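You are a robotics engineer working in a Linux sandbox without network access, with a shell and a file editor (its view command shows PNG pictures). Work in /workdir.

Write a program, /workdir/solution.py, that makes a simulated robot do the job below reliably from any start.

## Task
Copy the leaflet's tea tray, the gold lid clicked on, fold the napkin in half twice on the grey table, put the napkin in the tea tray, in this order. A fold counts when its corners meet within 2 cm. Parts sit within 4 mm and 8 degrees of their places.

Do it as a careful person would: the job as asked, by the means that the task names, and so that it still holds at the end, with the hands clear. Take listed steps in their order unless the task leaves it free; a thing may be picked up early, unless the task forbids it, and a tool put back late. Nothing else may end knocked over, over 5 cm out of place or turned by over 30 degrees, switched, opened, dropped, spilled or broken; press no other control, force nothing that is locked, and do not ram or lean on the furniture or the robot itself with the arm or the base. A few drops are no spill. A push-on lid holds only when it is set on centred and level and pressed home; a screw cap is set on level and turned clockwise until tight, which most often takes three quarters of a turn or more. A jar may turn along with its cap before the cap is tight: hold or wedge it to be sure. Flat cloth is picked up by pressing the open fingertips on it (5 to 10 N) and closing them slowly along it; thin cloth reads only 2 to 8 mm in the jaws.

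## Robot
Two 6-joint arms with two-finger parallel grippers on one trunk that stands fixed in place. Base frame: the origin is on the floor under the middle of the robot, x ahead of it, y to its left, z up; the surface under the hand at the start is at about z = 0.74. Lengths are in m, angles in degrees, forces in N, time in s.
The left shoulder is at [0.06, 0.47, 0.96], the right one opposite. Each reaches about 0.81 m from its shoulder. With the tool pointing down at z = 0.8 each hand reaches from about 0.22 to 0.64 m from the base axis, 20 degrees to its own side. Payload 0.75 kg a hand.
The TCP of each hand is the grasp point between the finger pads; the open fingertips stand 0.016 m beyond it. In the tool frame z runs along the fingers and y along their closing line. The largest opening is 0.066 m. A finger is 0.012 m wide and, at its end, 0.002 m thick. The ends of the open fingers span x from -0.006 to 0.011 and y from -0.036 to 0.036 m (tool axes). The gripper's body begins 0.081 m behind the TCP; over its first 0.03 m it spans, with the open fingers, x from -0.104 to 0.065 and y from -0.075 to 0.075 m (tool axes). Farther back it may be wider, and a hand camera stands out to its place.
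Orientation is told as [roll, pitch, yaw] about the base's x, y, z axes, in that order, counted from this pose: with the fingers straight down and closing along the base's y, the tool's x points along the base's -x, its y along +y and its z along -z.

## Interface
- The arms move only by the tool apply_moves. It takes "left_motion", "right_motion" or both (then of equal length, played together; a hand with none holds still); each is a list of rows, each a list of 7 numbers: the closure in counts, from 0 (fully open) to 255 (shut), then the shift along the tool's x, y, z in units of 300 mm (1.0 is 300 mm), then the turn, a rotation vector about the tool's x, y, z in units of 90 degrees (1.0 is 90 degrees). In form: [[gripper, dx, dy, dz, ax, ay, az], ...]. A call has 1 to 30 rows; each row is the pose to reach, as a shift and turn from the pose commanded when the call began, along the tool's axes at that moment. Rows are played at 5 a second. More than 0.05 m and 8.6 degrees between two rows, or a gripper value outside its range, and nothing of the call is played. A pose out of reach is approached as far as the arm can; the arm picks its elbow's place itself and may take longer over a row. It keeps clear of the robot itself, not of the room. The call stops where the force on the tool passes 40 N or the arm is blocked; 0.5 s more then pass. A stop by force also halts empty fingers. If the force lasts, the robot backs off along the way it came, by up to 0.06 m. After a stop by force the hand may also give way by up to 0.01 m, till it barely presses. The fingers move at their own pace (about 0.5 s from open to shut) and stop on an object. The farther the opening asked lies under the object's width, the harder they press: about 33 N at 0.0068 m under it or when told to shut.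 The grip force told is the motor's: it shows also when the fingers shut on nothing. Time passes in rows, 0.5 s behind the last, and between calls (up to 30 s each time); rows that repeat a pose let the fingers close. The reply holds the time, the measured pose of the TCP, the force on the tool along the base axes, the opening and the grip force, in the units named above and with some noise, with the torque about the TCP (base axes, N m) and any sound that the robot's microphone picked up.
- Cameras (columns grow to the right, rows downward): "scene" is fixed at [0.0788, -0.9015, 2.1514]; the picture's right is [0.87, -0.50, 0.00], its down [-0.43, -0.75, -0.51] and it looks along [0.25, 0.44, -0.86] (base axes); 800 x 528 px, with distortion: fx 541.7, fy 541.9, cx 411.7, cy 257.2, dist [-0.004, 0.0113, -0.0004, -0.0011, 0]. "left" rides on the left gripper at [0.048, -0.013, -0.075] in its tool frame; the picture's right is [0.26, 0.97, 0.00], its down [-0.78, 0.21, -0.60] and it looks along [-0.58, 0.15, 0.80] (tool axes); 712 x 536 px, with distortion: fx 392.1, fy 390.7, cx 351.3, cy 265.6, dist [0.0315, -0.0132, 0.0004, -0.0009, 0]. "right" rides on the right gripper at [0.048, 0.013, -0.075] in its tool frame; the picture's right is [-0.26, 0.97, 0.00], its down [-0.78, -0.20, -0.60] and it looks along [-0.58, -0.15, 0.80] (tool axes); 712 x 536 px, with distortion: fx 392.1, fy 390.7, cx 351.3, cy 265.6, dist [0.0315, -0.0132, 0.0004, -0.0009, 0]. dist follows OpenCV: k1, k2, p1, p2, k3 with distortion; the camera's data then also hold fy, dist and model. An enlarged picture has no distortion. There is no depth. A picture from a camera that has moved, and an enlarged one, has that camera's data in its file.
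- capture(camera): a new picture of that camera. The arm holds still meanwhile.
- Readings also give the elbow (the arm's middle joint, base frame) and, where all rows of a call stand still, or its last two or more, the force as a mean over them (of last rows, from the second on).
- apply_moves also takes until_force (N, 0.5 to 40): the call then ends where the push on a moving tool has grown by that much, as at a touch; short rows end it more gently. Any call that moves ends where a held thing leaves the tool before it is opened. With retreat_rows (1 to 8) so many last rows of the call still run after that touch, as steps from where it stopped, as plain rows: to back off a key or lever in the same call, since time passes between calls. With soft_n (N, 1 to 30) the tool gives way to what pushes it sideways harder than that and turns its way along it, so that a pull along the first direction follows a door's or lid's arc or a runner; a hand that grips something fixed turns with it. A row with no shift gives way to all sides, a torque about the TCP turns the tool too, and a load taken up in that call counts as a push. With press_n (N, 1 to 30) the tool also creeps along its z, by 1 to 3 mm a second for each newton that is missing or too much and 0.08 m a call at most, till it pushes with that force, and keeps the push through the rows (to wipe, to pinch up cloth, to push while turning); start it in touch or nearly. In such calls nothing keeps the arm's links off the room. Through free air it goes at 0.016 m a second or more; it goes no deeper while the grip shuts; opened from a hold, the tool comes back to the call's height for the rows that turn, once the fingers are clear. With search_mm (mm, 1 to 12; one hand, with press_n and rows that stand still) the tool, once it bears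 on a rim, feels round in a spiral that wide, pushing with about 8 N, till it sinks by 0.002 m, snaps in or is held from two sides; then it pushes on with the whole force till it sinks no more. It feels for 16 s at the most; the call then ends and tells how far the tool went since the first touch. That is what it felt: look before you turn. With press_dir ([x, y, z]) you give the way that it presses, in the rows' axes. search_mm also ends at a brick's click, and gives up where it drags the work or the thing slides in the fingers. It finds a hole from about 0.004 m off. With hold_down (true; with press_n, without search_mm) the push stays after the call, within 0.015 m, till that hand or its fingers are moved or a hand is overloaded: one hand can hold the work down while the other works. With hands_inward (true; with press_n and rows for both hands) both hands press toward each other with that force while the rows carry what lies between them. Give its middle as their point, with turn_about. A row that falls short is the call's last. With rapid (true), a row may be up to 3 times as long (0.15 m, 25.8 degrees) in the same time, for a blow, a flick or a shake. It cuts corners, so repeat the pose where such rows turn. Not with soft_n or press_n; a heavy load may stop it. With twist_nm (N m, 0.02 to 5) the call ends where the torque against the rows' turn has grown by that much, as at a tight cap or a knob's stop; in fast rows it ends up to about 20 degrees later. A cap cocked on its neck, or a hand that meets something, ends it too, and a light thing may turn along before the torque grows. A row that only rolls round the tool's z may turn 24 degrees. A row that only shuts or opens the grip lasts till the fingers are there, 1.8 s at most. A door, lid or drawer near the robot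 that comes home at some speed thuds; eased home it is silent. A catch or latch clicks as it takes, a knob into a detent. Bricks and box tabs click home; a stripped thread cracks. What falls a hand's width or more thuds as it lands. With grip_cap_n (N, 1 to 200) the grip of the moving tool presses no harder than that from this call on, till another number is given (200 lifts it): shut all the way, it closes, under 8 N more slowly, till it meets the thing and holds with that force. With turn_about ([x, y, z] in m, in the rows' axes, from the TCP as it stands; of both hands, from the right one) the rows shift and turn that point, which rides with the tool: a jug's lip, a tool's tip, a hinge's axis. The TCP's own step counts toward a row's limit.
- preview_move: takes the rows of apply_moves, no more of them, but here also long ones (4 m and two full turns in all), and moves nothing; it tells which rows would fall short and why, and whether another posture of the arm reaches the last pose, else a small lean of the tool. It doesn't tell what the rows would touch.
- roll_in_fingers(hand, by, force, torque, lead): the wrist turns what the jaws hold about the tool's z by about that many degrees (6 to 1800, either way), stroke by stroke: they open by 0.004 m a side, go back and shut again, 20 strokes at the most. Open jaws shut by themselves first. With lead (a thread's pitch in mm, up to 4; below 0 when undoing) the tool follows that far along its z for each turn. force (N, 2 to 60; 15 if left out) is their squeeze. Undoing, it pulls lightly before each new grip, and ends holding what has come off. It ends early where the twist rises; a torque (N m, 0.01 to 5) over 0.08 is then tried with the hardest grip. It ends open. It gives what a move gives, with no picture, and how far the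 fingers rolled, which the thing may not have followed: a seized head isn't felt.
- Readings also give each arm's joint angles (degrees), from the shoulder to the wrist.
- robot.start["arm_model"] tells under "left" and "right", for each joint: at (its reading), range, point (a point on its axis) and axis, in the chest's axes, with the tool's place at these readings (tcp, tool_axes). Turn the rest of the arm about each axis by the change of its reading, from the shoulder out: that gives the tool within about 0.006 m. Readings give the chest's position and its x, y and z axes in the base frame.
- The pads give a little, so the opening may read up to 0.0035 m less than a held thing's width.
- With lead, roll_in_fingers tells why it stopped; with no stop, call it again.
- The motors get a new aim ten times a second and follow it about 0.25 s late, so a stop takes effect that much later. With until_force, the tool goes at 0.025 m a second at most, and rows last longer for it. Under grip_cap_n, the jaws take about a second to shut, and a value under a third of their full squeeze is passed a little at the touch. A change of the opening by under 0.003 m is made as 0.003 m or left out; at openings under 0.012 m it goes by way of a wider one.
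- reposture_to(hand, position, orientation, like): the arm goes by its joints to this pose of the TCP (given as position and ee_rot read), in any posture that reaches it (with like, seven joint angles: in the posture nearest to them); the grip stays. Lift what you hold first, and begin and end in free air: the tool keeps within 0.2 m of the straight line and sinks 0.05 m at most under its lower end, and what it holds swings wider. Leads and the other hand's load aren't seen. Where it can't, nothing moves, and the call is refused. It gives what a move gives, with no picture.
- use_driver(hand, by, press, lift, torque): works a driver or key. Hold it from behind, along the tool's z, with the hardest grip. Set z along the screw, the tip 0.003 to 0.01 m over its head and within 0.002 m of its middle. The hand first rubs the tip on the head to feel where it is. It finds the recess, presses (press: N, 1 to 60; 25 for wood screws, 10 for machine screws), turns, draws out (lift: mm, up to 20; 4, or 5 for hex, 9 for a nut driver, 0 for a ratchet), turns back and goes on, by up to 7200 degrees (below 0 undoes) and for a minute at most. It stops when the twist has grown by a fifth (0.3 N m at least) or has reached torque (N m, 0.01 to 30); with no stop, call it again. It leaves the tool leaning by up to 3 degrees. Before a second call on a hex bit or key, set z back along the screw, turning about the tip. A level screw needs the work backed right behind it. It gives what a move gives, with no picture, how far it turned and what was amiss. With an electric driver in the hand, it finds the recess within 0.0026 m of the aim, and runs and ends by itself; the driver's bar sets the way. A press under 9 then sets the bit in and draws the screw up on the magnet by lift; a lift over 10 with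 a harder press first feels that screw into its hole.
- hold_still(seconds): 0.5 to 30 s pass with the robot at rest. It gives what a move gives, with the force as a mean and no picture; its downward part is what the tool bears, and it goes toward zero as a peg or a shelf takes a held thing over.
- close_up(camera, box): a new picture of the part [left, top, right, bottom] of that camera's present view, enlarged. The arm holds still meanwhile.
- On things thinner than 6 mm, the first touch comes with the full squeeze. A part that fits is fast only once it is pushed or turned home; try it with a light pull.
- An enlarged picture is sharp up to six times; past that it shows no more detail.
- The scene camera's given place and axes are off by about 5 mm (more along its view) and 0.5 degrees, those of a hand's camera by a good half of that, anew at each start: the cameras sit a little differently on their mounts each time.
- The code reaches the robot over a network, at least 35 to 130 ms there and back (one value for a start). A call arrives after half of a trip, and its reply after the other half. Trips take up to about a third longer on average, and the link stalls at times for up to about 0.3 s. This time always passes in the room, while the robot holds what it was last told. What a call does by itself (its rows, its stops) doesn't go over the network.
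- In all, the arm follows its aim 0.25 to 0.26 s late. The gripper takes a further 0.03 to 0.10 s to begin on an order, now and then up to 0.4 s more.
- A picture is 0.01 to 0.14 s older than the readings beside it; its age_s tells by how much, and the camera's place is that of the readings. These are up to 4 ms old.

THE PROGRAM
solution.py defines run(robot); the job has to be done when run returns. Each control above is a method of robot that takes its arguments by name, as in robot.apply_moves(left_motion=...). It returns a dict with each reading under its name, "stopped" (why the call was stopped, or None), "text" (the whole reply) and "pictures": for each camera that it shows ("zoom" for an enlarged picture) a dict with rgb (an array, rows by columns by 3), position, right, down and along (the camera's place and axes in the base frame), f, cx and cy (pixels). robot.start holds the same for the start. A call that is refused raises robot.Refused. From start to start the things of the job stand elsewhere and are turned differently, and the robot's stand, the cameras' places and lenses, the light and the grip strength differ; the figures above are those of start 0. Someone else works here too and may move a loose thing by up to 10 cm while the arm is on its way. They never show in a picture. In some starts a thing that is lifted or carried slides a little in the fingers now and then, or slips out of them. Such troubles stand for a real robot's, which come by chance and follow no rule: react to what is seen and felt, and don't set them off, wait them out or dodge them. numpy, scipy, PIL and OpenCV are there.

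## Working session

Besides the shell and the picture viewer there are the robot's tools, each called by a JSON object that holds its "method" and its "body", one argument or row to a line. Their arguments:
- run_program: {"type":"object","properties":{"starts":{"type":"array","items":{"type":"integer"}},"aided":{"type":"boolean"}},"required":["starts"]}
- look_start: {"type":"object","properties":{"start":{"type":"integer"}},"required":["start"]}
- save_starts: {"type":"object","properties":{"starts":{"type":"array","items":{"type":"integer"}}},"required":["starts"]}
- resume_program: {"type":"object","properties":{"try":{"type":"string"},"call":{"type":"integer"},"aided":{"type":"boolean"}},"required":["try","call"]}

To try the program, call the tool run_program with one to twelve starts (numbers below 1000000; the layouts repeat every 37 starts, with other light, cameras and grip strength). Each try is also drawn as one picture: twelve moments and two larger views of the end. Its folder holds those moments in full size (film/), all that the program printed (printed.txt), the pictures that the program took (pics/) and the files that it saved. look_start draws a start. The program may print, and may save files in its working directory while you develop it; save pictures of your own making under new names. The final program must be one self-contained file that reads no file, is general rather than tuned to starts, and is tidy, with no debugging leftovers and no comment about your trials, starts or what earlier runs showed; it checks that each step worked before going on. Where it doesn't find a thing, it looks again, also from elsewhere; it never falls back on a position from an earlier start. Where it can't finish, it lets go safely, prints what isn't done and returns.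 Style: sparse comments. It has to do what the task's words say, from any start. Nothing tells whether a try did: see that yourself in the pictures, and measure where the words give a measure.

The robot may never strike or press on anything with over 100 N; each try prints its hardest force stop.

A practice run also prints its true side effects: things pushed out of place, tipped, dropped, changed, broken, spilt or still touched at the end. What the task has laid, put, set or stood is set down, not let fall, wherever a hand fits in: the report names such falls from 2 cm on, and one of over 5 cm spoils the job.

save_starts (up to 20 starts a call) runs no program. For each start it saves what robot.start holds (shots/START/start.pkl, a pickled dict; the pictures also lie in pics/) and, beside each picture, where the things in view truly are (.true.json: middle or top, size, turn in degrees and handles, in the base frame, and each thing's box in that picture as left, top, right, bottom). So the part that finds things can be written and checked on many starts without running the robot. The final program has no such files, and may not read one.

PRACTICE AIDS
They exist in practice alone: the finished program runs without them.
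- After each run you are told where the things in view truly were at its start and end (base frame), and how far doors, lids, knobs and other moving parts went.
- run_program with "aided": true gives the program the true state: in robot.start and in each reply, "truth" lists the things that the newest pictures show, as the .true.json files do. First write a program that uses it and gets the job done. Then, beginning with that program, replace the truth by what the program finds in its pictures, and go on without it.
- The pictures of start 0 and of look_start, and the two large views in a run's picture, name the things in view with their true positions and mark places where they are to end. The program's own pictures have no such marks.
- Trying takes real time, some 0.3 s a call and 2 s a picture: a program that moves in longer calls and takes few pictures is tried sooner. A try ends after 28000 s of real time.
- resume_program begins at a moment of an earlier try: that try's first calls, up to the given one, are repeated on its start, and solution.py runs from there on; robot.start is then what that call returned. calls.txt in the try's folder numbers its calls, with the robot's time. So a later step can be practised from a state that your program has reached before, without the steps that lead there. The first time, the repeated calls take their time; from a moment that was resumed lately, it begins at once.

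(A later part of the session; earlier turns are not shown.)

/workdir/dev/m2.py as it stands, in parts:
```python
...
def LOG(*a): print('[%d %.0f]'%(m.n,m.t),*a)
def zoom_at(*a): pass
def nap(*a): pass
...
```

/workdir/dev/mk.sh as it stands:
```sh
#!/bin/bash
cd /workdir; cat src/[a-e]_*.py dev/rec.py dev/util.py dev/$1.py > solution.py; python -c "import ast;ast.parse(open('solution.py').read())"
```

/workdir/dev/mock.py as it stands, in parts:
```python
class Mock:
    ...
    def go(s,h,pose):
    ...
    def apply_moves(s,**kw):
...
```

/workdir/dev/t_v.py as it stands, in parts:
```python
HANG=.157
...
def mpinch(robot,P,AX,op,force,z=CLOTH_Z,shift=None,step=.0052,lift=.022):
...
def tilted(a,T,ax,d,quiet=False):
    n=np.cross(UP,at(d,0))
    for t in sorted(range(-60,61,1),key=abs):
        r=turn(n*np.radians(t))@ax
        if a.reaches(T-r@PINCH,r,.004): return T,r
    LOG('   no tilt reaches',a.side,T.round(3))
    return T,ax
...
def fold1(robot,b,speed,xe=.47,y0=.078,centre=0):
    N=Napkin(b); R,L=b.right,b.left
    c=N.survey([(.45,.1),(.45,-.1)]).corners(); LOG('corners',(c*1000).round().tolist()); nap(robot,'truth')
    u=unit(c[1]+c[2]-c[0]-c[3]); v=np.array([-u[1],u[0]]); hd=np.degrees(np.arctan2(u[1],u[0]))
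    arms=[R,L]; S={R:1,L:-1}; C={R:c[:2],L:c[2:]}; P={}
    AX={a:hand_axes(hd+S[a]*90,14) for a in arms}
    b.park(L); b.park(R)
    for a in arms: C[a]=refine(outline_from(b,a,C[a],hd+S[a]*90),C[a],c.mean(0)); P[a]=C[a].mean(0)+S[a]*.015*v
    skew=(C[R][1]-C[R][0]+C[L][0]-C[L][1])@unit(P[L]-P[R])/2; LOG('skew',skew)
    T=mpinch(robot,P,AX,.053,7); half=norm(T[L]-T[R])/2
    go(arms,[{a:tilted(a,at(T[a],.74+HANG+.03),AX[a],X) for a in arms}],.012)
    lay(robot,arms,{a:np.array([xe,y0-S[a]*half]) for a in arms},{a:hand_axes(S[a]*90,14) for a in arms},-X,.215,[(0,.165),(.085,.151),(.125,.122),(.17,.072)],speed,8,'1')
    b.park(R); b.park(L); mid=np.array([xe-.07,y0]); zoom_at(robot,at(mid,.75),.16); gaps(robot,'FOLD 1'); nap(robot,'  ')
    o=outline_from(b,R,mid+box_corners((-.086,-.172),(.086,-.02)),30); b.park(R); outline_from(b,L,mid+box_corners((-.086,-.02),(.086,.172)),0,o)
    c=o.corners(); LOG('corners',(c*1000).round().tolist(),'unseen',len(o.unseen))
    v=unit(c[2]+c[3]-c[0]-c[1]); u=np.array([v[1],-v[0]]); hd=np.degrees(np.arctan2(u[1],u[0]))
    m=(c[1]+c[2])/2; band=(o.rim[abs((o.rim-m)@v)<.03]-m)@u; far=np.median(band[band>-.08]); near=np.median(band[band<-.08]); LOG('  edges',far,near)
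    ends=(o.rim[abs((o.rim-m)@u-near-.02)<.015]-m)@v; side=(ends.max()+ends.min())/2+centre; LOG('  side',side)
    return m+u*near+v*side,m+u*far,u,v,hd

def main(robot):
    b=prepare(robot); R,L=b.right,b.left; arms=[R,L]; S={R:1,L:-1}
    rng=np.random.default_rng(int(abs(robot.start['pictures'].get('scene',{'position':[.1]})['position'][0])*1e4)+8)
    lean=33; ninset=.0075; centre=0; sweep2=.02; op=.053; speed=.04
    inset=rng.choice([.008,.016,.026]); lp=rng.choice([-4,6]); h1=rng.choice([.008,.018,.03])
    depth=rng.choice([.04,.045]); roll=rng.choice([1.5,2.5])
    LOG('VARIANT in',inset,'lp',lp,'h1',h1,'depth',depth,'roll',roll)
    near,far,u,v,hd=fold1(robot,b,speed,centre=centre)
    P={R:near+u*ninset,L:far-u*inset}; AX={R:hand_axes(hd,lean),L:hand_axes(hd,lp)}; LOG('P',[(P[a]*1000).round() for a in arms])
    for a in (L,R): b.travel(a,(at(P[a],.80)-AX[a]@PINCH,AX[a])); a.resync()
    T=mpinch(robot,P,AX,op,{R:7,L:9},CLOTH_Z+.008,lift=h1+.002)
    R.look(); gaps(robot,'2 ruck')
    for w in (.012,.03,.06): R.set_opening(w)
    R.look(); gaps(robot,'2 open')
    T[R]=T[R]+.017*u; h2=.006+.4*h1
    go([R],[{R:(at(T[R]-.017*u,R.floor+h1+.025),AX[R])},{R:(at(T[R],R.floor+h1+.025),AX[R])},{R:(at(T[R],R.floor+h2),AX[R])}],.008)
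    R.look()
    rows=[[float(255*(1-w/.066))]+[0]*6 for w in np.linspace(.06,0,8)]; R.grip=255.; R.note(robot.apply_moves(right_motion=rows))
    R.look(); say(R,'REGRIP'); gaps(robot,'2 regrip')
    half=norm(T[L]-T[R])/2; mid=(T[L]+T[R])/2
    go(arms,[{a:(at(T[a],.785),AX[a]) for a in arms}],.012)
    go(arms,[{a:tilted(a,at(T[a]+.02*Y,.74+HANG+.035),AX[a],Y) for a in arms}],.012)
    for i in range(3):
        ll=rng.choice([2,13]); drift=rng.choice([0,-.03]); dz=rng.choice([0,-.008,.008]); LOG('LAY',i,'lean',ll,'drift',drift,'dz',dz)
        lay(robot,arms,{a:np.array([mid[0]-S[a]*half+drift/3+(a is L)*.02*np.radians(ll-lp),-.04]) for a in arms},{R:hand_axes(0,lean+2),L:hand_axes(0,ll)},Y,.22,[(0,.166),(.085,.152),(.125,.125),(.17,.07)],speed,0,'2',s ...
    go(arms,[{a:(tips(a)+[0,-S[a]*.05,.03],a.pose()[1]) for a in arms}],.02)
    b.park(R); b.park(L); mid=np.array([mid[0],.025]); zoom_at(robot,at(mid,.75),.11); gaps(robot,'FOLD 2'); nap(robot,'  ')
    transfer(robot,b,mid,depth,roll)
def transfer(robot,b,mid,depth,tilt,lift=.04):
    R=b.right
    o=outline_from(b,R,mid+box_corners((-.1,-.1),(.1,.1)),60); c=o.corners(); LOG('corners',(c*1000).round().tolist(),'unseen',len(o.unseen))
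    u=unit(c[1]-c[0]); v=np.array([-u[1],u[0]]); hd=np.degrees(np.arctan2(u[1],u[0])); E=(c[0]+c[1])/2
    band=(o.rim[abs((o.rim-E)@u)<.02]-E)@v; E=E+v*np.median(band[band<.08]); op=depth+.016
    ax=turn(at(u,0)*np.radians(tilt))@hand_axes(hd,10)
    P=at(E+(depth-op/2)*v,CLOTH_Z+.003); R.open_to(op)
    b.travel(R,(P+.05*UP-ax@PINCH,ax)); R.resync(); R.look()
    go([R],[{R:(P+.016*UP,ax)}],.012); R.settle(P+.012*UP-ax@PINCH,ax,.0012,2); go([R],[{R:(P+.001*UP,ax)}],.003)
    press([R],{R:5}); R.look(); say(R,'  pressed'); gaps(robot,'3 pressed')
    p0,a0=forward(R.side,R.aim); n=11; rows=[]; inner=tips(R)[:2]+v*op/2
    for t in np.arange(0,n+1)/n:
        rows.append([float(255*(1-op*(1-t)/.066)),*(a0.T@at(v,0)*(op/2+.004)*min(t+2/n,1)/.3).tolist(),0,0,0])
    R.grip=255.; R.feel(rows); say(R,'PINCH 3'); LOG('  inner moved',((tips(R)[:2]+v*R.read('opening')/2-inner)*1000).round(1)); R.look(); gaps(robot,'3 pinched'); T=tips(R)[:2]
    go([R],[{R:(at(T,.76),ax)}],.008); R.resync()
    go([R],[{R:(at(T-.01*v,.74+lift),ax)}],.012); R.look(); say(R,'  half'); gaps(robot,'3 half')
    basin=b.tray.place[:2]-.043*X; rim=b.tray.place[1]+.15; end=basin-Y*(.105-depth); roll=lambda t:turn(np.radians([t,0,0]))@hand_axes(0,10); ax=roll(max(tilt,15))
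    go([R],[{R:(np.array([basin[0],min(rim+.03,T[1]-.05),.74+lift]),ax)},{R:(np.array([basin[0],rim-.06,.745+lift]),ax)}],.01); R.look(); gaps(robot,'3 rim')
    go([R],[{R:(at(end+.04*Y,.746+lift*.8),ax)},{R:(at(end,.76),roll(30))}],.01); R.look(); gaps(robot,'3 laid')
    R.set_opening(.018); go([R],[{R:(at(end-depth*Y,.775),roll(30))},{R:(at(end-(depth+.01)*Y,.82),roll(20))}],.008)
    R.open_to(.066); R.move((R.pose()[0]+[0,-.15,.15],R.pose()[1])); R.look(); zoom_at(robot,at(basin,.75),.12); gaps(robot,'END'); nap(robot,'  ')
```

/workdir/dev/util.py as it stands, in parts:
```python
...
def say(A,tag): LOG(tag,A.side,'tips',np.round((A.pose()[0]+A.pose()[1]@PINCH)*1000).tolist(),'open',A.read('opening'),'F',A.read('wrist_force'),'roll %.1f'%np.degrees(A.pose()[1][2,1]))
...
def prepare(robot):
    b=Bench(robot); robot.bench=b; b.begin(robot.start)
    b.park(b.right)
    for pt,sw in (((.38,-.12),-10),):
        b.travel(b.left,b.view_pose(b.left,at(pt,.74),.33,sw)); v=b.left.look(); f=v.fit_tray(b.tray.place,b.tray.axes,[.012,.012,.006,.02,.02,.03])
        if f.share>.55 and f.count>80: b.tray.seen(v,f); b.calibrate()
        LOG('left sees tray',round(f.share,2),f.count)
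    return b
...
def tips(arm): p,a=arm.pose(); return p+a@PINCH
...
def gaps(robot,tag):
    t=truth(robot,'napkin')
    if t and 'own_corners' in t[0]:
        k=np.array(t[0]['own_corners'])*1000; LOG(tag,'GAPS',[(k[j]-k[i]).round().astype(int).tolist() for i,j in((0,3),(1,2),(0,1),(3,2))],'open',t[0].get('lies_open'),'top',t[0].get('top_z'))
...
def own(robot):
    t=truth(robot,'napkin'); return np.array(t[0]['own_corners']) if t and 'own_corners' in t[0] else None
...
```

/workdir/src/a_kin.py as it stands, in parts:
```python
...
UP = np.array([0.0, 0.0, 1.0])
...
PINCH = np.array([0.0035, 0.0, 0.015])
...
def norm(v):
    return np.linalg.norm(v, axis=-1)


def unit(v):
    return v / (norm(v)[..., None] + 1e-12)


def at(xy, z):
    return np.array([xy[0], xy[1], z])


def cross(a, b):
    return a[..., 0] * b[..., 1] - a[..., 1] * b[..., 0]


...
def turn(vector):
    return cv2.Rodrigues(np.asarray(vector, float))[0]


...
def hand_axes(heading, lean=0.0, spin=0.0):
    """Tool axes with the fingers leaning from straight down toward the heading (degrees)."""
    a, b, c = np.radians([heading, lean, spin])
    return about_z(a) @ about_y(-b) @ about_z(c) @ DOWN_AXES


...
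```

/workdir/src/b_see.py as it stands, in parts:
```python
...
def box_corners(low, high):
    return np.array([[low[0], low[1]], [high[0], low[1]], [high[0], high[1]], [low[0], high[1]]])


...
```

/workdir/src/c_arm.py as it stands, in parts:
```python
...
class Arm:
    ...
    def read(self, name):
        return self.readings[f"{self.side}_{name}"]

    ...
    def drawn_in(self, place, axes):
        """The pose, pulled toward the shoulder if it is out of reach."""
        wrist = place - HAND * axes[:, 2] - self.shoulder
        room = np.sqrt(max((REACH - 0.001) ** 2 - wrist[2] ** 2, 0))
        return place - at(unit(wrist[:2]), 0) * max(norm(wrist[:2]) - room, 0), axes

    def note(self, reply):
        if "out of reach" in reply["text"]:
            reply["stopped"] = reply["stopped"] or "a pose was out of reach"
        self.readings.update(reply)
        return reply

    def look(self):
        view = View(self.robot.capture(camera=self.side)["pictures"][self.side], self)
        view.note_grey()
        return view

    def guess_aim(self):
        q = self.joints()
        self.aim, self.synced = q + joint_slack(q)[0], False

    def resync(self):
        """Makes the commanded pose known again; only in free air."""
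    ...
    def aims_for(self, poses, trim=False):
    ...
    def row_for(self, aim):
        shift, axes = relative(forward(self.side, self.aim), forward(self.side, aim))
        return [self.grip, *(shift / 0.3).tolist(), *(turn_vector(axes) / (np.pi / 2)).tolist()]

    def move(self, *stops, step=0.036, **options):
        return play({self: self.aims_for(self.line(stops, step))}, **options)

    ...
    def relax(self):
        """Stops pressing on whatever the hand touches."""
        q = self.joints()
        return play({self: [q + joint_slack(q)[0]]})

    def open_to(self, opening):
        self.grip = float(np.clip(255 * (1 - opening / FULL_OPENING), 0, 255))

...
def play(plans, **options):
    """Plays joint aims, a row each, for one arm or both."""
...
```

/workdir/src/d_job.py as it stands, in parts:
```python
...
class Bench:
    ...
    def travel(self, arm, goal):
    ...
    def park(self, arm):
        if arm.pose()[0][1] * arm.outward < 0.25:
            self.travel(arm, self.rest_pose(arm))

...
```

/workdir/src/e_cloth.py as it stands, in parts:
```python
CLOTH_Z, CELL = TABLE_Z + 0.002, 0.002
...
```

```bash
cd /workdir; python - <<'E'
s=open('dev/t_t.py').read()
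head=s[:s.index('def main(robot):')]
new=head+'''
def lay2(robot,R,L,end,AX,back,Lg,prof,speed,tiltR,early,sweep):
    arms=[R,L]; n=np.cross(at(back,0),UP); low=.018+.022*(tiltR/60)**2; prof=np.array(prof+[(Lg,.018)])
    def one(a,s,z,t=0):
        if a is R: z=max(z,.018+(low-.018)*t/max(tiltR,1)); sh=.02*np.sin(np.radians(t))
        else: t=sh=0
        return tilted(a,at(end[a]+(Lg-s+sh)*back,a.floor+z),turn(n*np.radians(t))@AX[a],back,True)
    def pose(s,z,t=0): return {a:one(a,s,z,t) for a in arms}
    t0=tiltR*early
    go(arms,[pose(0,prof[0,1]+.02),pose(0,prof[0,1]+.02,t0),pose(0,prof[0,1],t0)],.012)
    L.look(); gaps(robot,'2 hang')
    run=np.r_[0,np.cumsum(norm(np.diff(prof,axis=0)))]; k=int(np.ceil((run[-1]-.012)/speed))
    d=np.r_[np.linspace(0,run[-1]-.012,k+1)[1:],run[-1]-.003,run[-1]]
    ps=[pose(np.interp(x,run,prof[:,0]),np.interp(x,run,prof[:,1]),t0+(tiltR-t0)*min(1.25*x/run[-1],1)) for x in d]
    aims={a:a.aims_for([a.drawn_in(p[a][0]-p[a][1]@PINCH,p[a][1]) for p in ps]) for a in arms}
    r=arms[0].note(robot.apply_moves(**{a.side+'_motion':[a.row_for(q) for q in aims[a]] for a in arms},rapid=True))
    for a in arms:
        a.aim=aims[a][-1]
        if r['stopped']: a.guess_aim()
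    R.look(); say(R,'  laid'); gaps(robot,'2 laid')
    for a in arms: a.open_to(.018)
    play({a:[a.aim] for a in arms})
    p1=pose(Lg+sweep,.024,tiltR); p2=pose(Lg+sweep+.004,.04,tiltR)
    if tiltR: p1[R]=one(R,Lg+sweep+.012,.024,tiltR); p2[R]=one(R,Lg+sweep+.025,.06,tiltR)
    go(arms,[p1,p2],.008)
    go(arms,[{R:(tips(R)+[-.01,0,.03],AX[R]),L:(tips(L)+[0,0,.03],L.pose()[1])}],.015)
    for a in arms: a.open_to(.066); a.resync()
def drag(robot,b,a,P,D,heading,floor,tag,deep=.004):
    ax=tilted(a,at(P,floor),hand_axes(heading,0),unit(P-a.shoulder[:2]))[1]; a.open_to(0)
    if norm(tips(a)[:2]-P)>.05: b.travel(a,(at(P,floor+.03)-ax@PINCH,ax)); a.resync()
    go([a],[{a:(at(P,floor+.02),ax)},{a:(at(P,floor+.008),ax)}],.012)
    go([a],[{a:(at(P,floor-deep),ax)}],.004); t0=tips(a); f0=a.read('wrist_force')
    go([a],[{a:(at(t0[:2]+D+unit(D)*.002,floor-deep),ax)}],.004); t1=tips(a); a.look(); gaps(robot,tag+' held')
    LOG(tag,'DRAG want',(D*1000).round(),'moved',((t1-t0)*1000).round(1),'z',round((t0[2]-floor)*1000,1))
    a.relax(); go([a],[{a:(at(t1,floor+.025),ax)}],.008); a.look(); gaps(robot,tag+' off')
def tidy(robot,b,floor,tag,inset,deep):
    R=b.right
    for i in range(2):
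        k=own(robot)[:,:2]; want=k[1:].mean(0); D=want-k[0]
        if norm(D)<.005 or norm(D)>.07: break
        if i==0: off=b.silhouette-k[0] if b.silhouette is not None else np.zeros(2); LOG('  sil off',(off*1000).round())
        drag(robot,b,R,k[0]+b.frame+[inset,-inset],D,-20,floor,tag+str(i),deep)
def main(robot):
    b=prepare(robot); R,L=b.right,b.left; arms=[R,L]; S={R:1,L:-1}
    rng=np.random.default_rng(int(abs(robot.start['pictures'].get('scene',{'position':[.1]})['position'][0])*1e4)+9)
    lean=33; ninset=.0075; inset=.011; op=.053; speed=.04
    tiltR=rng.choice([35,60,60]); early=rng.choice([0,1]); pre=rng.choice([0,.012]); ci=rng.choice([.015,.03]); deep=rng.choice([.002,.005])
    LOG('VARIANT tilt',tiltR,'early',early,'pre',pre,'ci',ci,'deep',deep)
    near,far,u,v,hd=fold1(robot,b,speed); b.silhouette=None
    k=own(robot)[:,:2]; b.frame=np.array([(near@u+.0)-((k[0]+k[1])/2)@u+.004,0]); LOG('frame',b.frame)
    if pre:
        drag(robot,b,R,near+.02*u-.14*v,-pre*v,hd+40,R.floor+.001,'pre',deep)
    P={R:near+u*ninset,L:far-u*inset}; AX={R:hand_axes(hd,lean),L:hand_axes(hd,6)}; LOG('P',[(P[a]*1000).round() for a in arms])
    for a in (L,R): a.open_to(op); b.travel(a,(at(P[a],.80)-AX[a]@PINCH,AX[a])); a.resync()
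    T=mpinch(robot,P,AX,op,{R:7,L:9},CLOTH_Z+.008); half=norm(T[L]-T[R])/2; mid=(T[L]+T[R])/2
    go(arms,[{a:(at(T[a],.785),AX[a]) for a in arms}],.012)
    go(arms,[{a:tilted(a,at(T[a]+.02*Y,.74+HANG+.035),AX[a],Y) for a in arms}],.012)
    lay2(robot,R,L,{a:np.array([mid[0]-S[a]*half,-.035]) for a in arms},{R:hand_axes(0,lean),L:hand_axes(0,8)},Y,.215,[(0,.166),(.085,.152),(.125,.125),(.17,.072)],speed,tiltR,early,.02)
    go(arms,[{a:(tips(a)+[0,-S[a]*.05,.02],a.pose()[1]) for a in arms}],.02)
    b.park(R); b.park(L); mid=np.array([mid[0],.035]); zoom_at(robot,at(mid,.75),.11); gaps(robot,'FOLD 2'); nap(robot,'  ')
    floor=R.floor+.002
    tidy(robot,b,floor,'T',ci,deep); b.park(R); zoom_at(robot,at(mid,.75),.11); gaps(robot,'TIDY')
    transfer(robot,b,mid,.04,2)
    tidy(robot,b,floor+.006,'B',ci,deep); R.move((R.pose()[0]+[0,-.15,.15],R.pose()[1])); zoom_at(robot,at(b.tray.place[:2]-.043*X,.75),.12); gaps(robot,'FINAL')
'''
v=open('dev/t_v.py').read(); tr=v[v.index('def transfer('):]
tr=tr.replace("ax=turn(at(u,0)*np.radians(tilt))@hand_axes(hd,10)","ax=turn(at(u,0)*np.radians(tilt))@hand_axes(hd,20)").replace("@hand_axes(0,10); ax","@hand_axes(0,20); ax")
open('dev/t_w.py','w').write(new+tr)
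E
cat dev/m2.py; python dev/m2.py 49 t_w 2>&1 | tail -30 | cut -c1-170
```

```text
# mock with a pinch that always holds, and a napkin that shrinks after each lay
exec(open('/workdir/dev/lab.py').read()); exec(open('/workdir/dev/mock.py').read()); exec(open('/workdir/dev/util.py').read()); exec(open('/workdir/dev/%s.py'%sys.argv[2]).read())
m=Mock(int(sys.argv[1])); t0=time.time()
def LOG(*a): print('[%d %.0f]'%(m.n,m.t),*a)
def zoom_at(*a): pass
def nap(*a): pass
_grip=m.grip
def grip(h,g): _grip(h,g); m.op[h]=max(m.op[h],.002)
m.grip=grip
_z=lay
def lay(robot,arms,end,AX,back,*k,**kw):
    w=.1715 if abs(back[0])>.5 else .086; O=np.mean(list(end.values()),0)-.015*back
    m.nap=np.c_[O+box_corners([0,-w],[.1715,w])@np.array([back,[-back[1],back[0]]]),[.741]*4]; return _z(robot,arms,end,AX,back,*k,**kw)
main(m)
[13 21] left sees tray 0.84 449
[13 21] VARIANT tilt 60 early 0 pre 0.012 ci 0.015 deep 0.002
[23 35] corners [[286.0, -76.0], [622.0, -82.0], [624.0, 260.0], [284.0, 266.0]]
[24 38]   view right (0.25, 45, np.float64(0.0434319620825163))
[26 41]   corner [-4.  0.]
[26 41]   corner [-2.  0.]
[26 41]   view left (0.25, -60, np.float64(0.028602791904453938))
[28 45]   corner [ 0. -2.]
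[28 45]   corner [2. 0.]
[28 45] skew -0.0032312765119303644
[34 63] PINCH right off [-8.5 -8.9 -1. ] roll 1.6 op 0.002 [0, 0, 0]
[34 63] PINCH left off [-5.   2.8 -1.1] roll -1.2 op 0.002 [0, 0, 0]
[39 84]   hang right tips [255.0, -83.0, 904.0] open 0.002 F [0, 0, 0] roll -0.0
[39 84]   hang left tips [255.0, 239.0, 904.0] open 0.002 F [0, 0, 0] roll -0.0
[40 89]   lay rows 9 time 4.8
[41 89]   laid right tips [470.0, -83.0, 753.0] open 0.002 F [0, 0, 0] roll 8.0
[45 102]   view right (0.42, -30, np.float64(0.032159396388560975))
[48 108]   view left (0.42, 30, np.float64(0.03688789347761277))
[50 111] corners [[312.0, -92.0], [484.0, -90.0], [484.0, 250.0], [314.0, 248.0]] unseen 0
[50 111]   edges 0.0020029325132834676 -0.16802280267086336
[50 111]   side -0.0024352835844327625
Traceback (most recent call last):
  File "/workdir/dev/m2.py", line 14, in <module>
    main(m)
    ~~~~^^^
  File "<string>", line 156, in main
TypeError: 'NoneType' object is not subscriptable
```

```bash
cd /workdir; python - <<'E'
s=open('dev/t_w.py').read()
s=s.replace("    skew=(C[R][1]","    b.frame=C[R].mean(0)-own(robot)[1:3,:2].mean(0); LOG('frame',b.frame)\n    skew=(C[R][1]")
s=s.replace("    k=own(robot)[:,:2]; b.frame=np.array([(near@u+.0)-((k[0]+k[1])/2)@u+.004,0]); LOG('frame',b.frame)\n","")
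open('dev/t_w.py','w').write(s)
m=open('dev/m2.py').read()
m=m.replace("main(m)","""def own(r):
    n=m.nap; 
    if np.ptp(n[:,0])>.25: return n[[3,0,1,2]] if 0 else n
    c=np.array([n[:,0].min(),n[:,1].max(),.741]); return np.array([c+[-.015,0,0],c,c,c])
if 'lay2' in globals():
    _l2=lay2
    def lay2(robot,R,L,end,AX,back,*k,**kw):
        O=np.mean(list(end.values()),0)-.015*back
        m.nap=np.c_[O+box_corners([0,-.086],[.1715,.086])@np.array([back,[-back[1],back[0]]]),[.741]*4]; return _l2(robot,R,L,end,AX,back,*k,**kw)
main(m)""")
open('dev/m2.py','w').write(m)
E
python dev/m2.py 49 t_w 2>&1 | tail -n +20 | cut -c1-170
```

```text
[50 111] corners [[312.0, -92.0], [484.0, -90.0], [484.0, 250.0], [314.0, 248.0]] unseen 0
[50 111]   edges 0.0020029325132834676 -0.16802280267086336
[50 111]   side -0.0024352835844327625
[55 119] pre DRAG want [ -0. -12.] moved [  0.5 -13.5   0.1] z -0.0
[58 122] P [array([323.,  78.]), array([475.,  80.])]
[66 144] PINCH right off [ -4.8 -10.7   0.4] roll -2.2 op 0.002 [0, 0, 0]
[66 144] PINCH left off [-7.9  6.3 -2.2] roll 1.4 op 0.002 [0, 0, 0]
[74 169]   laid right tips [318.0, -18.0, 779.0] open 0.002 F [0, 0, 0] roll 49.6
[76 175]    out of reach right [309. -70. 824.] 0.344 [  66.   23.  122. -106.   20.  175.]
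[82 213]   sil off [0. 0.]
[87 224] T0 DRAG want [15.  0.] moved [16.8 -1.5  0. ] z -0.7
[94 232] T1 DRAG want [15.  0.] moved [16.8 -1.5  0. ] z -0.7
[98 240]   view right (0.42, 45, np.float64(0.02047058622543694))
[100 244] corners [[306.0, -50.0], [476.0, -48.0], [474.0, 122.0], [304.0, 120.0]] unseen 0
[107 255]   pressed right tips [388.0, -42.0, 742.0] open 0.056 F [0, 0, 0] roll 0.9
[108 258] PINCH 3 right tips [388.0, -16.0, 741.0] open 0.002 F [0, 0, 0] roll 0.2
[108 258]   inner moved [-0.4 -0.9]
[112 262]   half right tips [388.0, -26.0, 780.0] open 0.002 F [0, 0, 0] roll 2.0
[114 267]    out of reach right [ 394. -284.  795.] 0.3 [ 27.  16. 132.  26.   8.   5.]
[114 267]    out of reach right [ 394. -294.  794.] 0.295 [ 26.  16. 133.  31.   8.  -2.]
[114 267]    out of reach right [ 394. -303.  793.] 0.291 [ 24.  16. 134.  37.   8. -10.]
[120 278]   sil off [0. 0.]
[126 291] B0 DRAG want [15.  0.] moved [17.  -0.  -0.1] z -2.0
[133 299] B1 DRAG want [15.  0.] moved [17.  -0.  -0.1] z -2.0
```

```bash
cd /workdir; sed -i 's/@hand_axes(0,20); ax/@hand_axes(0,8); ax/' dev/t_w.py; python dev/m2.py 49 t_w 2>&1 | grep -c "out of"; dev/mk.sh t_w
```

```text
1
```

{"method": "run_program", "body": {
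  "starts": [12,49,86,123,160,197,234,271,308,345],
  "aided": true
}}

```text
start 12: the program ran to its end; ended at 349 s after 151 calls; force stops 0; side effects: none; picture: runs/028_start12/film.png
truly, at the start (base frame, m): small tea cup middle [0.302, 0.528, 0.767], turned -171.0 degrees; small tea cup middle [0.642, 0.343, 0.767], turned 64.0 degrees; honey pot middle [0.728, 0.306, 0.777], turned -121.0 degrees; honey pot lid middle [0.284, 0.393, 0.754], turned 155.0 degrees; tea caddy middle [0.428, 0.483, 0.773], turned 168.0 degrees; tea strainer middle [0.464, 0.576, 0.754], turned -94.0 degrees; caddy lid middle [0.5, 0.399, 0.748], turned -68.0 degrees; napkin middle [0.458, 0.088, 0.74], its own corners [[0.283, 0.267, 0.741], [0.283, -0.077, 0.741], [0.624, -0.084, 0.741], [0.625, 0.26, 0.741]], 100% lying open; grey table top [0.585, 0.06, 0.74], turned -90.0 degrees; tea tray top [0.396, -0.285, 0.746], turned -90.0 degrees; tea tray middle [0.44, -0.285, 0.749], turned -90.0 degrees
truly, at the end (base frame, m): small tea cup middle [0.302, 0.528, 0.767], turned -171.0 degrees; small tea cup middle [0.642, 0.343, 0.767], turned 64.0 degrees; honey pot middle [0.728, 0.306, 0.777], turned -121.0 degrees; honey pot lid middle [0.284, 0.393, 0.754], turned 155.0 degrees; tea caddy middle [0.428, 0.483, 0.773], turned 168.0 degrees; tea strainer middle [0.464, 0.576, 0.754], turned -94.0 degrees; caddy lid middle [0.5, 0.399, 0.748], turned -68.0 degrees; napkin middle [0.426, 0.167, 0.756], its own corners [[0.384, 0.203, 0.74], [0.344, 0.103, 0.745], [0.353, 0.179, 0.741], [0.335, 0.197, 0.741]], 23% lying open; grey table top [0.585, 0.06, 0.74], turned -90.0 degrees; tea tray top [0.396, -0.285, 0.746], turned -90.0 degrees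; tea tray middle [0.44, -0.285, 0.749], turned -90.0 degrees

start 49: the program ran to its end; ended at 286 s after 153 calls; force stops 0; side effects: none; picture: runs/028_start49/film.png
truly, at the start (base frame, m): small tea cup middle [0.302, 0.528, 0.767], turned -171.0 degrees; small tea cup middle [0.642, 0.343, 0.767], turned 64.0 degrees; honey pot middle [0.728, 0.306, 0.777], turned -121.0 degrees; honey pot lid middle [0.284, 0.393, 0.754], turned 155.0 degrees; tea caddy middle [0.428, 0.483, 0.773], turned 168.0 degrees; tea strainer middle [0.464, 0.576, 0.754], turned -94.0 degrees; caddy lid middle [0.5, 0.399, 0.748], turned -68.0 degrees; napkin middle [0.458, 0.088, 0.74], its own corners [[0.283, 0.267, 0.741], [0.283, -0.077, 0.741], [0.624, -0.084, 0.741], [0.625, 0.26, 0.741]], 100% lying open; grey table top [0.585, 0.06, 0.74], turned -90.0 degrees; tea tray top [0.396, -0.285, 0.746], turned -90.0 degrees; tea tray middle [0.44, -0.285, 0.749], turned -90.0 degrees
truly, at the end (base frame, m): small tea cup middle [0.302, 0.528, 0.767], turned -171.0 degrees; small tea cup middle [0.642, 0.343, 0.767], turned 64.0 degrees; honey pot middle [0.728, 0.306, 0.777], turned -121.0 degrees; tea caddy middle [0.428, 0.483, 0.773], turned 168.0 degrees; tea strainer middle [0.464, 0.576, 0.754], turned -94.0 degrees; caddy lid middle [0.5, 0.399, 0.748], turned -68.0 degrees; napkin middle [0.454, -0.249, 0.757], its own corners [[0.427, -0.143, 0.747], [0.48, -0.164, 0.747], [0.475, -0.143, 0.747], [0.47, -0.149, 0.77]], 26% lying open; grey table top [0.585, 0.06, 0.74], turned -90.0 degrees; tea tray top [0.396, -0.285, 0.746], turned -90.0 degrees; tea tray middle [0.44, -0.285, 0.749], turned -90.0 degrees; tea tray leaflet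 middle [0.783, -0.22, 0.873], turned -79.0 degrees

start 86: the program ran to its end; ended at 278 s after 152 calls; force stops 0; side effects: none; picture: runs/028_start86/film.png
truly, at the start (base frame, m): small tea cup middle [0.302, 0.528, 0.767], turned -171.0 degrees; small tea cup middle [0.642, 0.343, 0.767], turned 64.0 degrees; honey pot middle [0.728, 0.306, 0.777], turned -121.0 degrees; honey pot lid middle [0.284, 0.393, 0.754], turned 155.0 degrees; tea caddy middle [0.428, 0.484, 0.773], turned 168.0 degrees; tea strainer middle [0.464, 0.576, 0.754], turned -94.0 degrees; caddy lid middle [0.5, 0.4, 0.748], turned -68.0 degrees; napkin middle [0.458, 0.088, 0.74], its own corners [[0.283, 0.267, 0.741], [0.283, -0.076, 0.741], [0.624, -0.083, 0.741], [0.624, 0.26, 0.741]], 100% lying open; grey table top [0.585, 0.06, 0.74], turned -90.0 degrees; tea tray top [0.397, -0.285, 0.746], turned -90.0 degrees; tea tray middle [0.44, -0.285, 0.749], turned -90.0 degrees
truly, at the end (base frame, m): small tea cup middle [0.302, 0.528, 0.767], turned -171.0 degrees; small tea cup middle [0.642, 0.343, 0.767], turned 64.0 degrees; honey pot middle [0.728, 0.306, 0.777], turned -121.0 degrees; honey pot lid middle [0.284, 0.393, 0.754], turned 155.0 degrees; tea caddy middle [0.428, 0.484, 0.773], turned 168.0 degrees; tea strainer middle [0.464, 0.576, 0.754], turned -94.0 degrees; caddy lid middle [0.5, 0.4, 0.748], turned -68.0 degrees; napkin middle [0.423, -0.267, 0.751], its own corners [[0.367, -0.157, 0.747], [0.386, -0.178, 0.747], [0.41, -0.157, 0.747], [0.417, -0.145, 0.747]], 28% lying open; grey table top [0.585, 0.06, 0.74], turned -90.0 degrees; tea tray top [0.397, -0.285, 0.746], turned -90.0 degrees; tea tray middle [0.44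, -0.285, 0.749], turned -90.0 degrees; tea tray leaflet middle [0.783, -0.22, 0.873], turned -79.0 degrees

start 123: the program ran to its end; ended at 256 s after 136 calls; force stops 0; side effects: none; picture: runs/028_start123/film.png
truly, at the start (base frame, m): small tea cup middle [0.302, 0.528, 0.767], turned -171.0 degrees; small tea cup middle [0.642, 0.343, 0.767], turned 64.0 degrees; honey pot middle [0.728, 0.306, 0.777], turned -121.0 degrees; honey pot lid middle [0.284, 0.393, 0.754], turned 155.0 degrees; tea caddy middle [0.428, 0.483, 0.773], turned 168.0 degrees; tea strainer middle [0.464, 0.576, 0.754], turned -94.0 degrees; caddy lid middle [0.5, 0.399, 0.748], turned -68.0 degrees; napkin middle [0.458, 0.088, 0.74], its own corners [[0.283, 0.267, 0.741], [0.283, -0.077, 0.741], [0.624, -0.084, 0.741], [0.625, 0.26, 0.741]], 100% lying open; grey table top [0.585, 0.06, 0.74], turned -90.0 degrees; tea tray top [0.396, -0.285, 0.746], turned -90.0 degrees; tea tray middle [0.44, -0.285, 0.749], turned -90.0 degrees
truly, at the end (base frame, m): small tea cup middle [0.302, 0.528, 0.767], turned -171.0 degrees; small tea cup middle [0.642, 0.343, 0.767], turned 64.0 degrees; honey pot middle [0.728, 0.306, 0.777], turned -121.0 degrees; honey pot lid middle [0.284, 0.393, 0.754], turned 155.0 degrees; tea caddy middle [0.428, 0.483, 0.773], turned 168.0 degrees; tea strainer middle [0.464, 0.576, 0.754], turned -94.0 degrees; caddy lid middle [0.5, 0.399, 0.748], turned -68.0 degrees; napkin middle [0.396, -0.274, 0.751], its own corners [[0.287, -0.236, 0.757], [0.329, -0.178, 0.747], [0.336, -0.17, 0.747], [0.342, -0.182, 0.749]], 31% lying open; grey table top [0.585, 0.06, 0.74], turned -90.0 degrees; tea tray top [0.396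, -0.285, 0.746], turned -90.0 degrees

start 160: the program ran to its end; ended at 347 s after 159 calls; force stops 0; side effects: none; picture: runs/028_start160/film.png
truly, at the start (base frame, m): small tea cup middle [0.302, 0.528, 0.767], turned -171.0 degrees; small tea cup middle [0.642, 0.343, 0.767], turned 64.0 degrees; honey pot middle [0.728, 0.306, 0.777], turned -121.0 degrees; honey pot lid middle [0.284, 0.393, 0.754], turned 155.0 degrees; tea caddy middle [0.428, 0.484, 0.773], turned 168.0 degrees; tea strainer middle [0.464, 0.576, 0.754], turned -94.0 degrees; caddy lid middle [0.5, 0.4, 0.748], turned -68.0 degrees; napkin middle [0.458, 0.088, 0.74], its own corners [[0.283, 0.267, 0.741], [0.283, -0.076, 0.741], [0.624, -0.083, 0.741], [0.624, 0.26, 0.741]], 100% lying open; grey table top [0.585, 0.06, 0.74], turned -90.0 degrees; tea tray top [0.397, -0.285, 0.746], turned -90.0 degrees; tea tray middle [0.44, -0.285, 0.749], turned -90.0 degrees
truly, at the end (base frame, m): small tea cup middle [0.302, 0.528, 0.767], turned -171.0 degrees; small tea cup middle [0.642, 0.343, 0.767], turned 64.0 degrees; honey pot middle [0.728, 0.306, 0.777], turned -121.0 degrees; honey pot lid middle [0.284, 0.393, 0.754], turned 155.0 degrees; tea caddy middle [0.428, 0.484, 0.773], turned 168.0 degrees; tea strainer middle [0.464, 0.576, 0.754], turned -94.0 degrees; caddy lid middle [0.5, 0.4, 0.748], turned -68.0 degrees; napkin middle [0.403, 0.161, 0.761], its own corners [[0.333, 0.218, 0.741], [0.334, 0.138, 0.741], [0.343, 0.179, 0.741], [0.336, 0.189, 0.741]], 20% lying open; grey table top [0.585, 0.06, 0.74], turned -90.0 degrees; tea tray top [0.397, -0.285, 0.746], turned -90.0 degrees; tea tray middle [0.44, -0.285, 0.749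], turned -90.0 degrees

start 197: the program ran to its end; ended at 261 s after 148 calls; force stops 0; side effects: none; picture: runs/028_start197/film.png
truly, at the start (base frame, m): small tea cup middle [0.302, 0.528, 0.767], turned -171.0 degrees; small tea cup middle [0.642, 0.343, 0.767], turned 64.0 degrees; honey pot middle [0.728, 0.306, 0.777], turned -121.0 degrees; honey pot lid middle [0.284, 0.393, 0.754], turned 155.0 degrees; tea caddy middle [0.428, 0.484, 0.773], turned 168.0 degrees; tea strainer middle [0.464, 0.576, 0.754], turned -94.0 degrees; caddy lid middle [0.5, 0.4, 0.748], turned -68.0 degrees; napkin middle [0.458, 0.088, 0.74], its own corners [[0.283, 0.267, 0.741], [0.283, -0.076, 0.741], [0.624, -0.083, 0.741], [0.624, 0.26, 0.741]], 100% lying open; grey table top [0.585, 0.06, 0.74], turned -90.0 degrees; tea tray top [0.397, -0.285, 0.746], turned -90.0 degrees; tea tray middle [0.44, -0.285, 0.749], turned -90.0 degrees
truly, at the end (base frame, m): small tea cup middle [0.302, 0.528, 0.767], turned -171.0 degrees; honey pot middle [0.728, 0.306, 0.777], turned -121.0 degrees; honey pot lid middle [0.284, 0.393, 0.754], turned 155.0 degrees; tea caddy middle [0.428, 0.484, 0.773], turned 168.0 degrees; tea strainer middle [0.464, 0.576, 0.754], turned -94.0 degrees; caddy lid middle [0.5, 0.4, 0.748], turned -68.0 degrees; napkin middle [0.41, -0.303, 0.751], its own corners [[0.338, -0.207, 0.747], [0.367, -0.218, 0.746], [0.364, -0.208, 0.747], [0.357, -0.197, 0.747]], 27% lying open; grey table top [0.585, 0.06, 0.74], turned -90.0 degrees; tea tray top [0.397, -0.285, 0.746], turned -90.0 degrees; tea tray middle [0.44, -0.285, 0.749], turned -90.0 degrees

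start 234: the program ran to its end; ended at 257 s after 147 calls; force stops 0; side effects: none; picture: runs/028_start234/film.png
truly, at the start (base frame, m): small tea cup middle [0.302, 0.528, 0.767], turned -171.0 degrees; small tea cup middle [0.642, 0.343, 0.767], turned 64.0 degrees; honey pot middle [0.728, 0.306, 0.777], turned -121.0 degrees; honey pot lid middle [0.284, 0.393, 0.754], turned 155.0 degrees; tea caddy middle [0.428, 0.483, 0.773], turned 168.0 degrees; tea strainer middle [0.464, 0.576, 0.754], turned -94.0 degrees; caddy lid middle [0.5, 0.399, 0.748], turned -68.0 degrees; napkin middle [0.458, 0.088, 0.74], its own corners [[0.283, 0.267, 0.741], [0.283, -0.077, 0.741], [0.624, -0.084, 0.741], [0.625, 0.26, 0.741]], 100% lying open; grey table top [0.585, 0.06, 0.74], turned -90.0 degrees; tea tray top [0.396, -0.285, 0.746], turned -90.0 degrees; tea tray middle [0.44, -0.285, 0.749], turned -90.0 degrees
truly, at the end (base frame, m): small tea cup middle [0.302, 0.528, 0.767], turned -171.0 degrees; small tea cup middle [0.642, 0.343, 0.767], turned 64.0 degrees; honey pot middle [0.728, 0.306, 0.777], turned -121.0 degrees; honey pot lid middle [0.284, 0.393, 0.754], turned 155.0 degrees; tea caddy middle [0.428, 0.483, 0.773], turned 168.0 degrees; caddy lid middle [0.5, 0.399, 0.748], turned -68.0 degrees; napkin middle [0.407, -0.319, 0.751], its own corners [[0.295, -0.244, 0.747], [0.333, -0.281, 0.746], [0.33, -0.278, 0.747], [0.303, -0.264, 0.747]], 29% lying open; grey table top [0.585, 0.06, 0.74], turned -90.0 degrees; tea tray top [0.396, -0.285, 0.746], turned -90.0 degrees; tea tray middle [0.44, -0.285, 0.749], turned -90.0 degrees

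start 271: the program ran to its end; ended at 252 s after 142 calls; force stops 0; side effects: none; picture: runs/028_start271/film.png
truly, at the start (base frame, m): small tea cup middle [0.302, 0.528, 0.767], turned -171.0 degrees; small tea cup middle [0.642, 0.343, 0.767], turned 64.0 degrees; honey pot middle [0.728, 0.306, 0.777], turned -121.0 degrees; honey pot lid middle [0.284, 0.393, 0.754], turned 155.0 degrees; tea caddy middle [0.428, 0.483, 0.773], turned 168.0 degrees; tea strainer middle [0.464, 0.576, 0.754], turned -94.0 degrees; caddy lid middle [0.5, 0.399, 0.748], turned -68.0 degrees; napkin middle [0.458, 0.088, 0.74], its own corners [[0.283, 0.267, 0.741], [0.283, -0.077, 0.741], [0.624, -0.084, 0.741], [0.625, 0.26, 0.741]], 100% lying open; grey table top [0.585, 0.06, 0.74], turned -90.0 degrees; tea tray top [0.396, -0.285, 0.746], turned -90.0 degrees; tea tray middle [0.44, -0.285, 0.749], turned -90.0 degrees
truly, at the end (base frame, m): small tea cup middle [0.302, 0.528, 0.767], turned -171.0 degrees; small tea cup middle [0.642, 0.343, 0.767], turned 64.0 degrees; honey pot middle [0.728, 0.306, 0.777], turned -121.0 degrees; honey pot lid middle [0.284, 0.393, 0.754], turned 155.0 degrees; tea caddy middle [0.428, 0.483, 0.773], turned 168.0 degrees; tea strainer middle [0.464, 0.576, 0.754], turned -94.0 degrees; caddy lid middle [0.5, 0.399, 0.748], turned -68.0 degrees; napkin middle [0.405, -0.301, 0.75], its own corners [[0.321, -0.209, 0.748], [0.341, -0.239, 0.746], [0.339, -0.229, 0.747], [0.325, -0.209, 0.747]], 29% lying open; grey table top [0.585, 0.06, 0.74], turned -90.0 degrees; tea tray top [0.396, -0.285, 0.746], turned -90.0 degrees; tea tray middle [0.44, -0.285, 0.749], turned -90.0 degrees

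start 308: the program ran to its end; ended at 266 s after 144 calls; force stops 0; side effects: none; picture: runs/028_start308/film.png
truly, at the start (base frame, m): small tea cup middle [0.302, 0.528, 0.767], turned -171.0 degrees; small tea cup middle [0.642, 0.343, 0.767], turned 64.0 degrees; honey pot middle [0.728, 0.306, 0.777], turned -121.0 degrees; tea caddy middle [0.428, 0.483, 0.773], turned 168.0 degrees; tea strainer middle [0.464, 0.576, 0.754], turned -94.0 degrees; caddy lid middle [0.5, 0.399, 0.748], turned -68.0 degrees; napkin middle [0.458, 0.088, 0.74], its own corners [[0.283, 0.267, 0.741], [0.283, -0.077, 0.741], [0.624, -0.084, 0.741], [0.625, 0.26, 0.741]], 100% lying open; grey table top [0.585, 0.06, 0.74], turned -90.0 degrees; tea tray top [0.396, -0.285, 0.746], turned -90.0 degrees
truly, at the end (base frame, m): small tea cup middle [0.302, 0.528, 0.767], turned -171.0 degrees; small tea cup middle [0.642, 0.343, 0.767], turned 64.0 degrees; honey pot middle [0.728, 0.306, 0.777], turned -121.0 degrees; honey pot lid middle [0.284, 0.393, 0.754], turned 155.0 degrees; tea caddy middle [0.428, 0.483, 0.773], turned 168.0 degrees; tea strainer middle [0.464, 0.576, 0.754], turned -94.0 degrees; caddy lid middle [0.5, 0.399, 0.748], turned -68.0 degrees; napkin middle [0.424, -0.282, 0.752], its own corners [[0.335, -0.209, 0.753], [0.382, -0.205, 0.746], [0.357, -0.191, 0.747], [0.349, -0.19, 0.747]], 25% lying open; grey table top [0.585, 0.06, 0.74], turned -90.0 degrees; tea tray top [0.396, -0.285, 0.746], turned -90.0 degrees; tea tray middle [0.44, -0.285, 0.749], turned -90.0 degrees

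start 345: the program ran to its end; ended at 277 s after 143 calls; force stops 0; side effects: none; picture: runs/028_start345/film.png
truly, at the start (base frame, m): small tea cup middle [0.302, 0.528, 0.767], turned -171.0 degrees; small tea cup middle [0.642, 0.343, 0.767], turned 64.0 degrees; honey pot middle [0.728, 0.306, 0.777], turned -121.0 degrees; honey pot lid middle [0.284, 0.393, 0.754], turned 155.0 degrees; tea caddy middle [0.428, 0.483, 0.773], turned 168.0 degrees; tea strainer middle [0.464, 0.576, 0.754], turned -94.0 degrees; caddy lid middle [0.5, 0.399, 0.748], turned -68.0 degrees; napkin middle [0.458, 0.088, 0.74], its own corners [[0.283, 0.267, 0.741], [0.283, -0.077, 0.741], [0.624, -0.084, 0.741], [0.625, 0.26, 0.741]], 100% lying open; grey table top [0.585, 0.06, 0.74], turned -90.0 degrees; tea tray top [0.396, -0.285, 0.746], turned -90.0 degrees
truly, at the end (base frame, m): small tea cup middle [0.302, 0.528, 0.767], turned -171.0 degrees; small tea cup middle [0.642, 0.343, 0.767], turned 64.0 degrees; honey pot middle [0.728, 0.306, 0.777], turned -121.0 degrees; tea caddy middle [0.428, 0.483, 0.773], turned 168.0 degrees; tea strainer middle [0.464, 0.576, 0.754], turned -94.0 degrees; caddy lid middle [0.5, 0.399, 0.748], turned -68.0 degrees; napkin middle [0.398, -0.286, 0.751], its own corners [[0.338, -0.185, 0.747], [0.336, -0.193, 0.747], [0.358, -0.183, 0.747], [0.357, -0.182, 0.747]], 26% lying open; grey table top [0.585, 0.06, 0.74], turned -90.0 degrees; tea tray top [0.396, -0.285, 0.746], turned -90.0 degrees; tea tray middle [0.44, -0.285, 0.749], turned -90.0 degrees
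```

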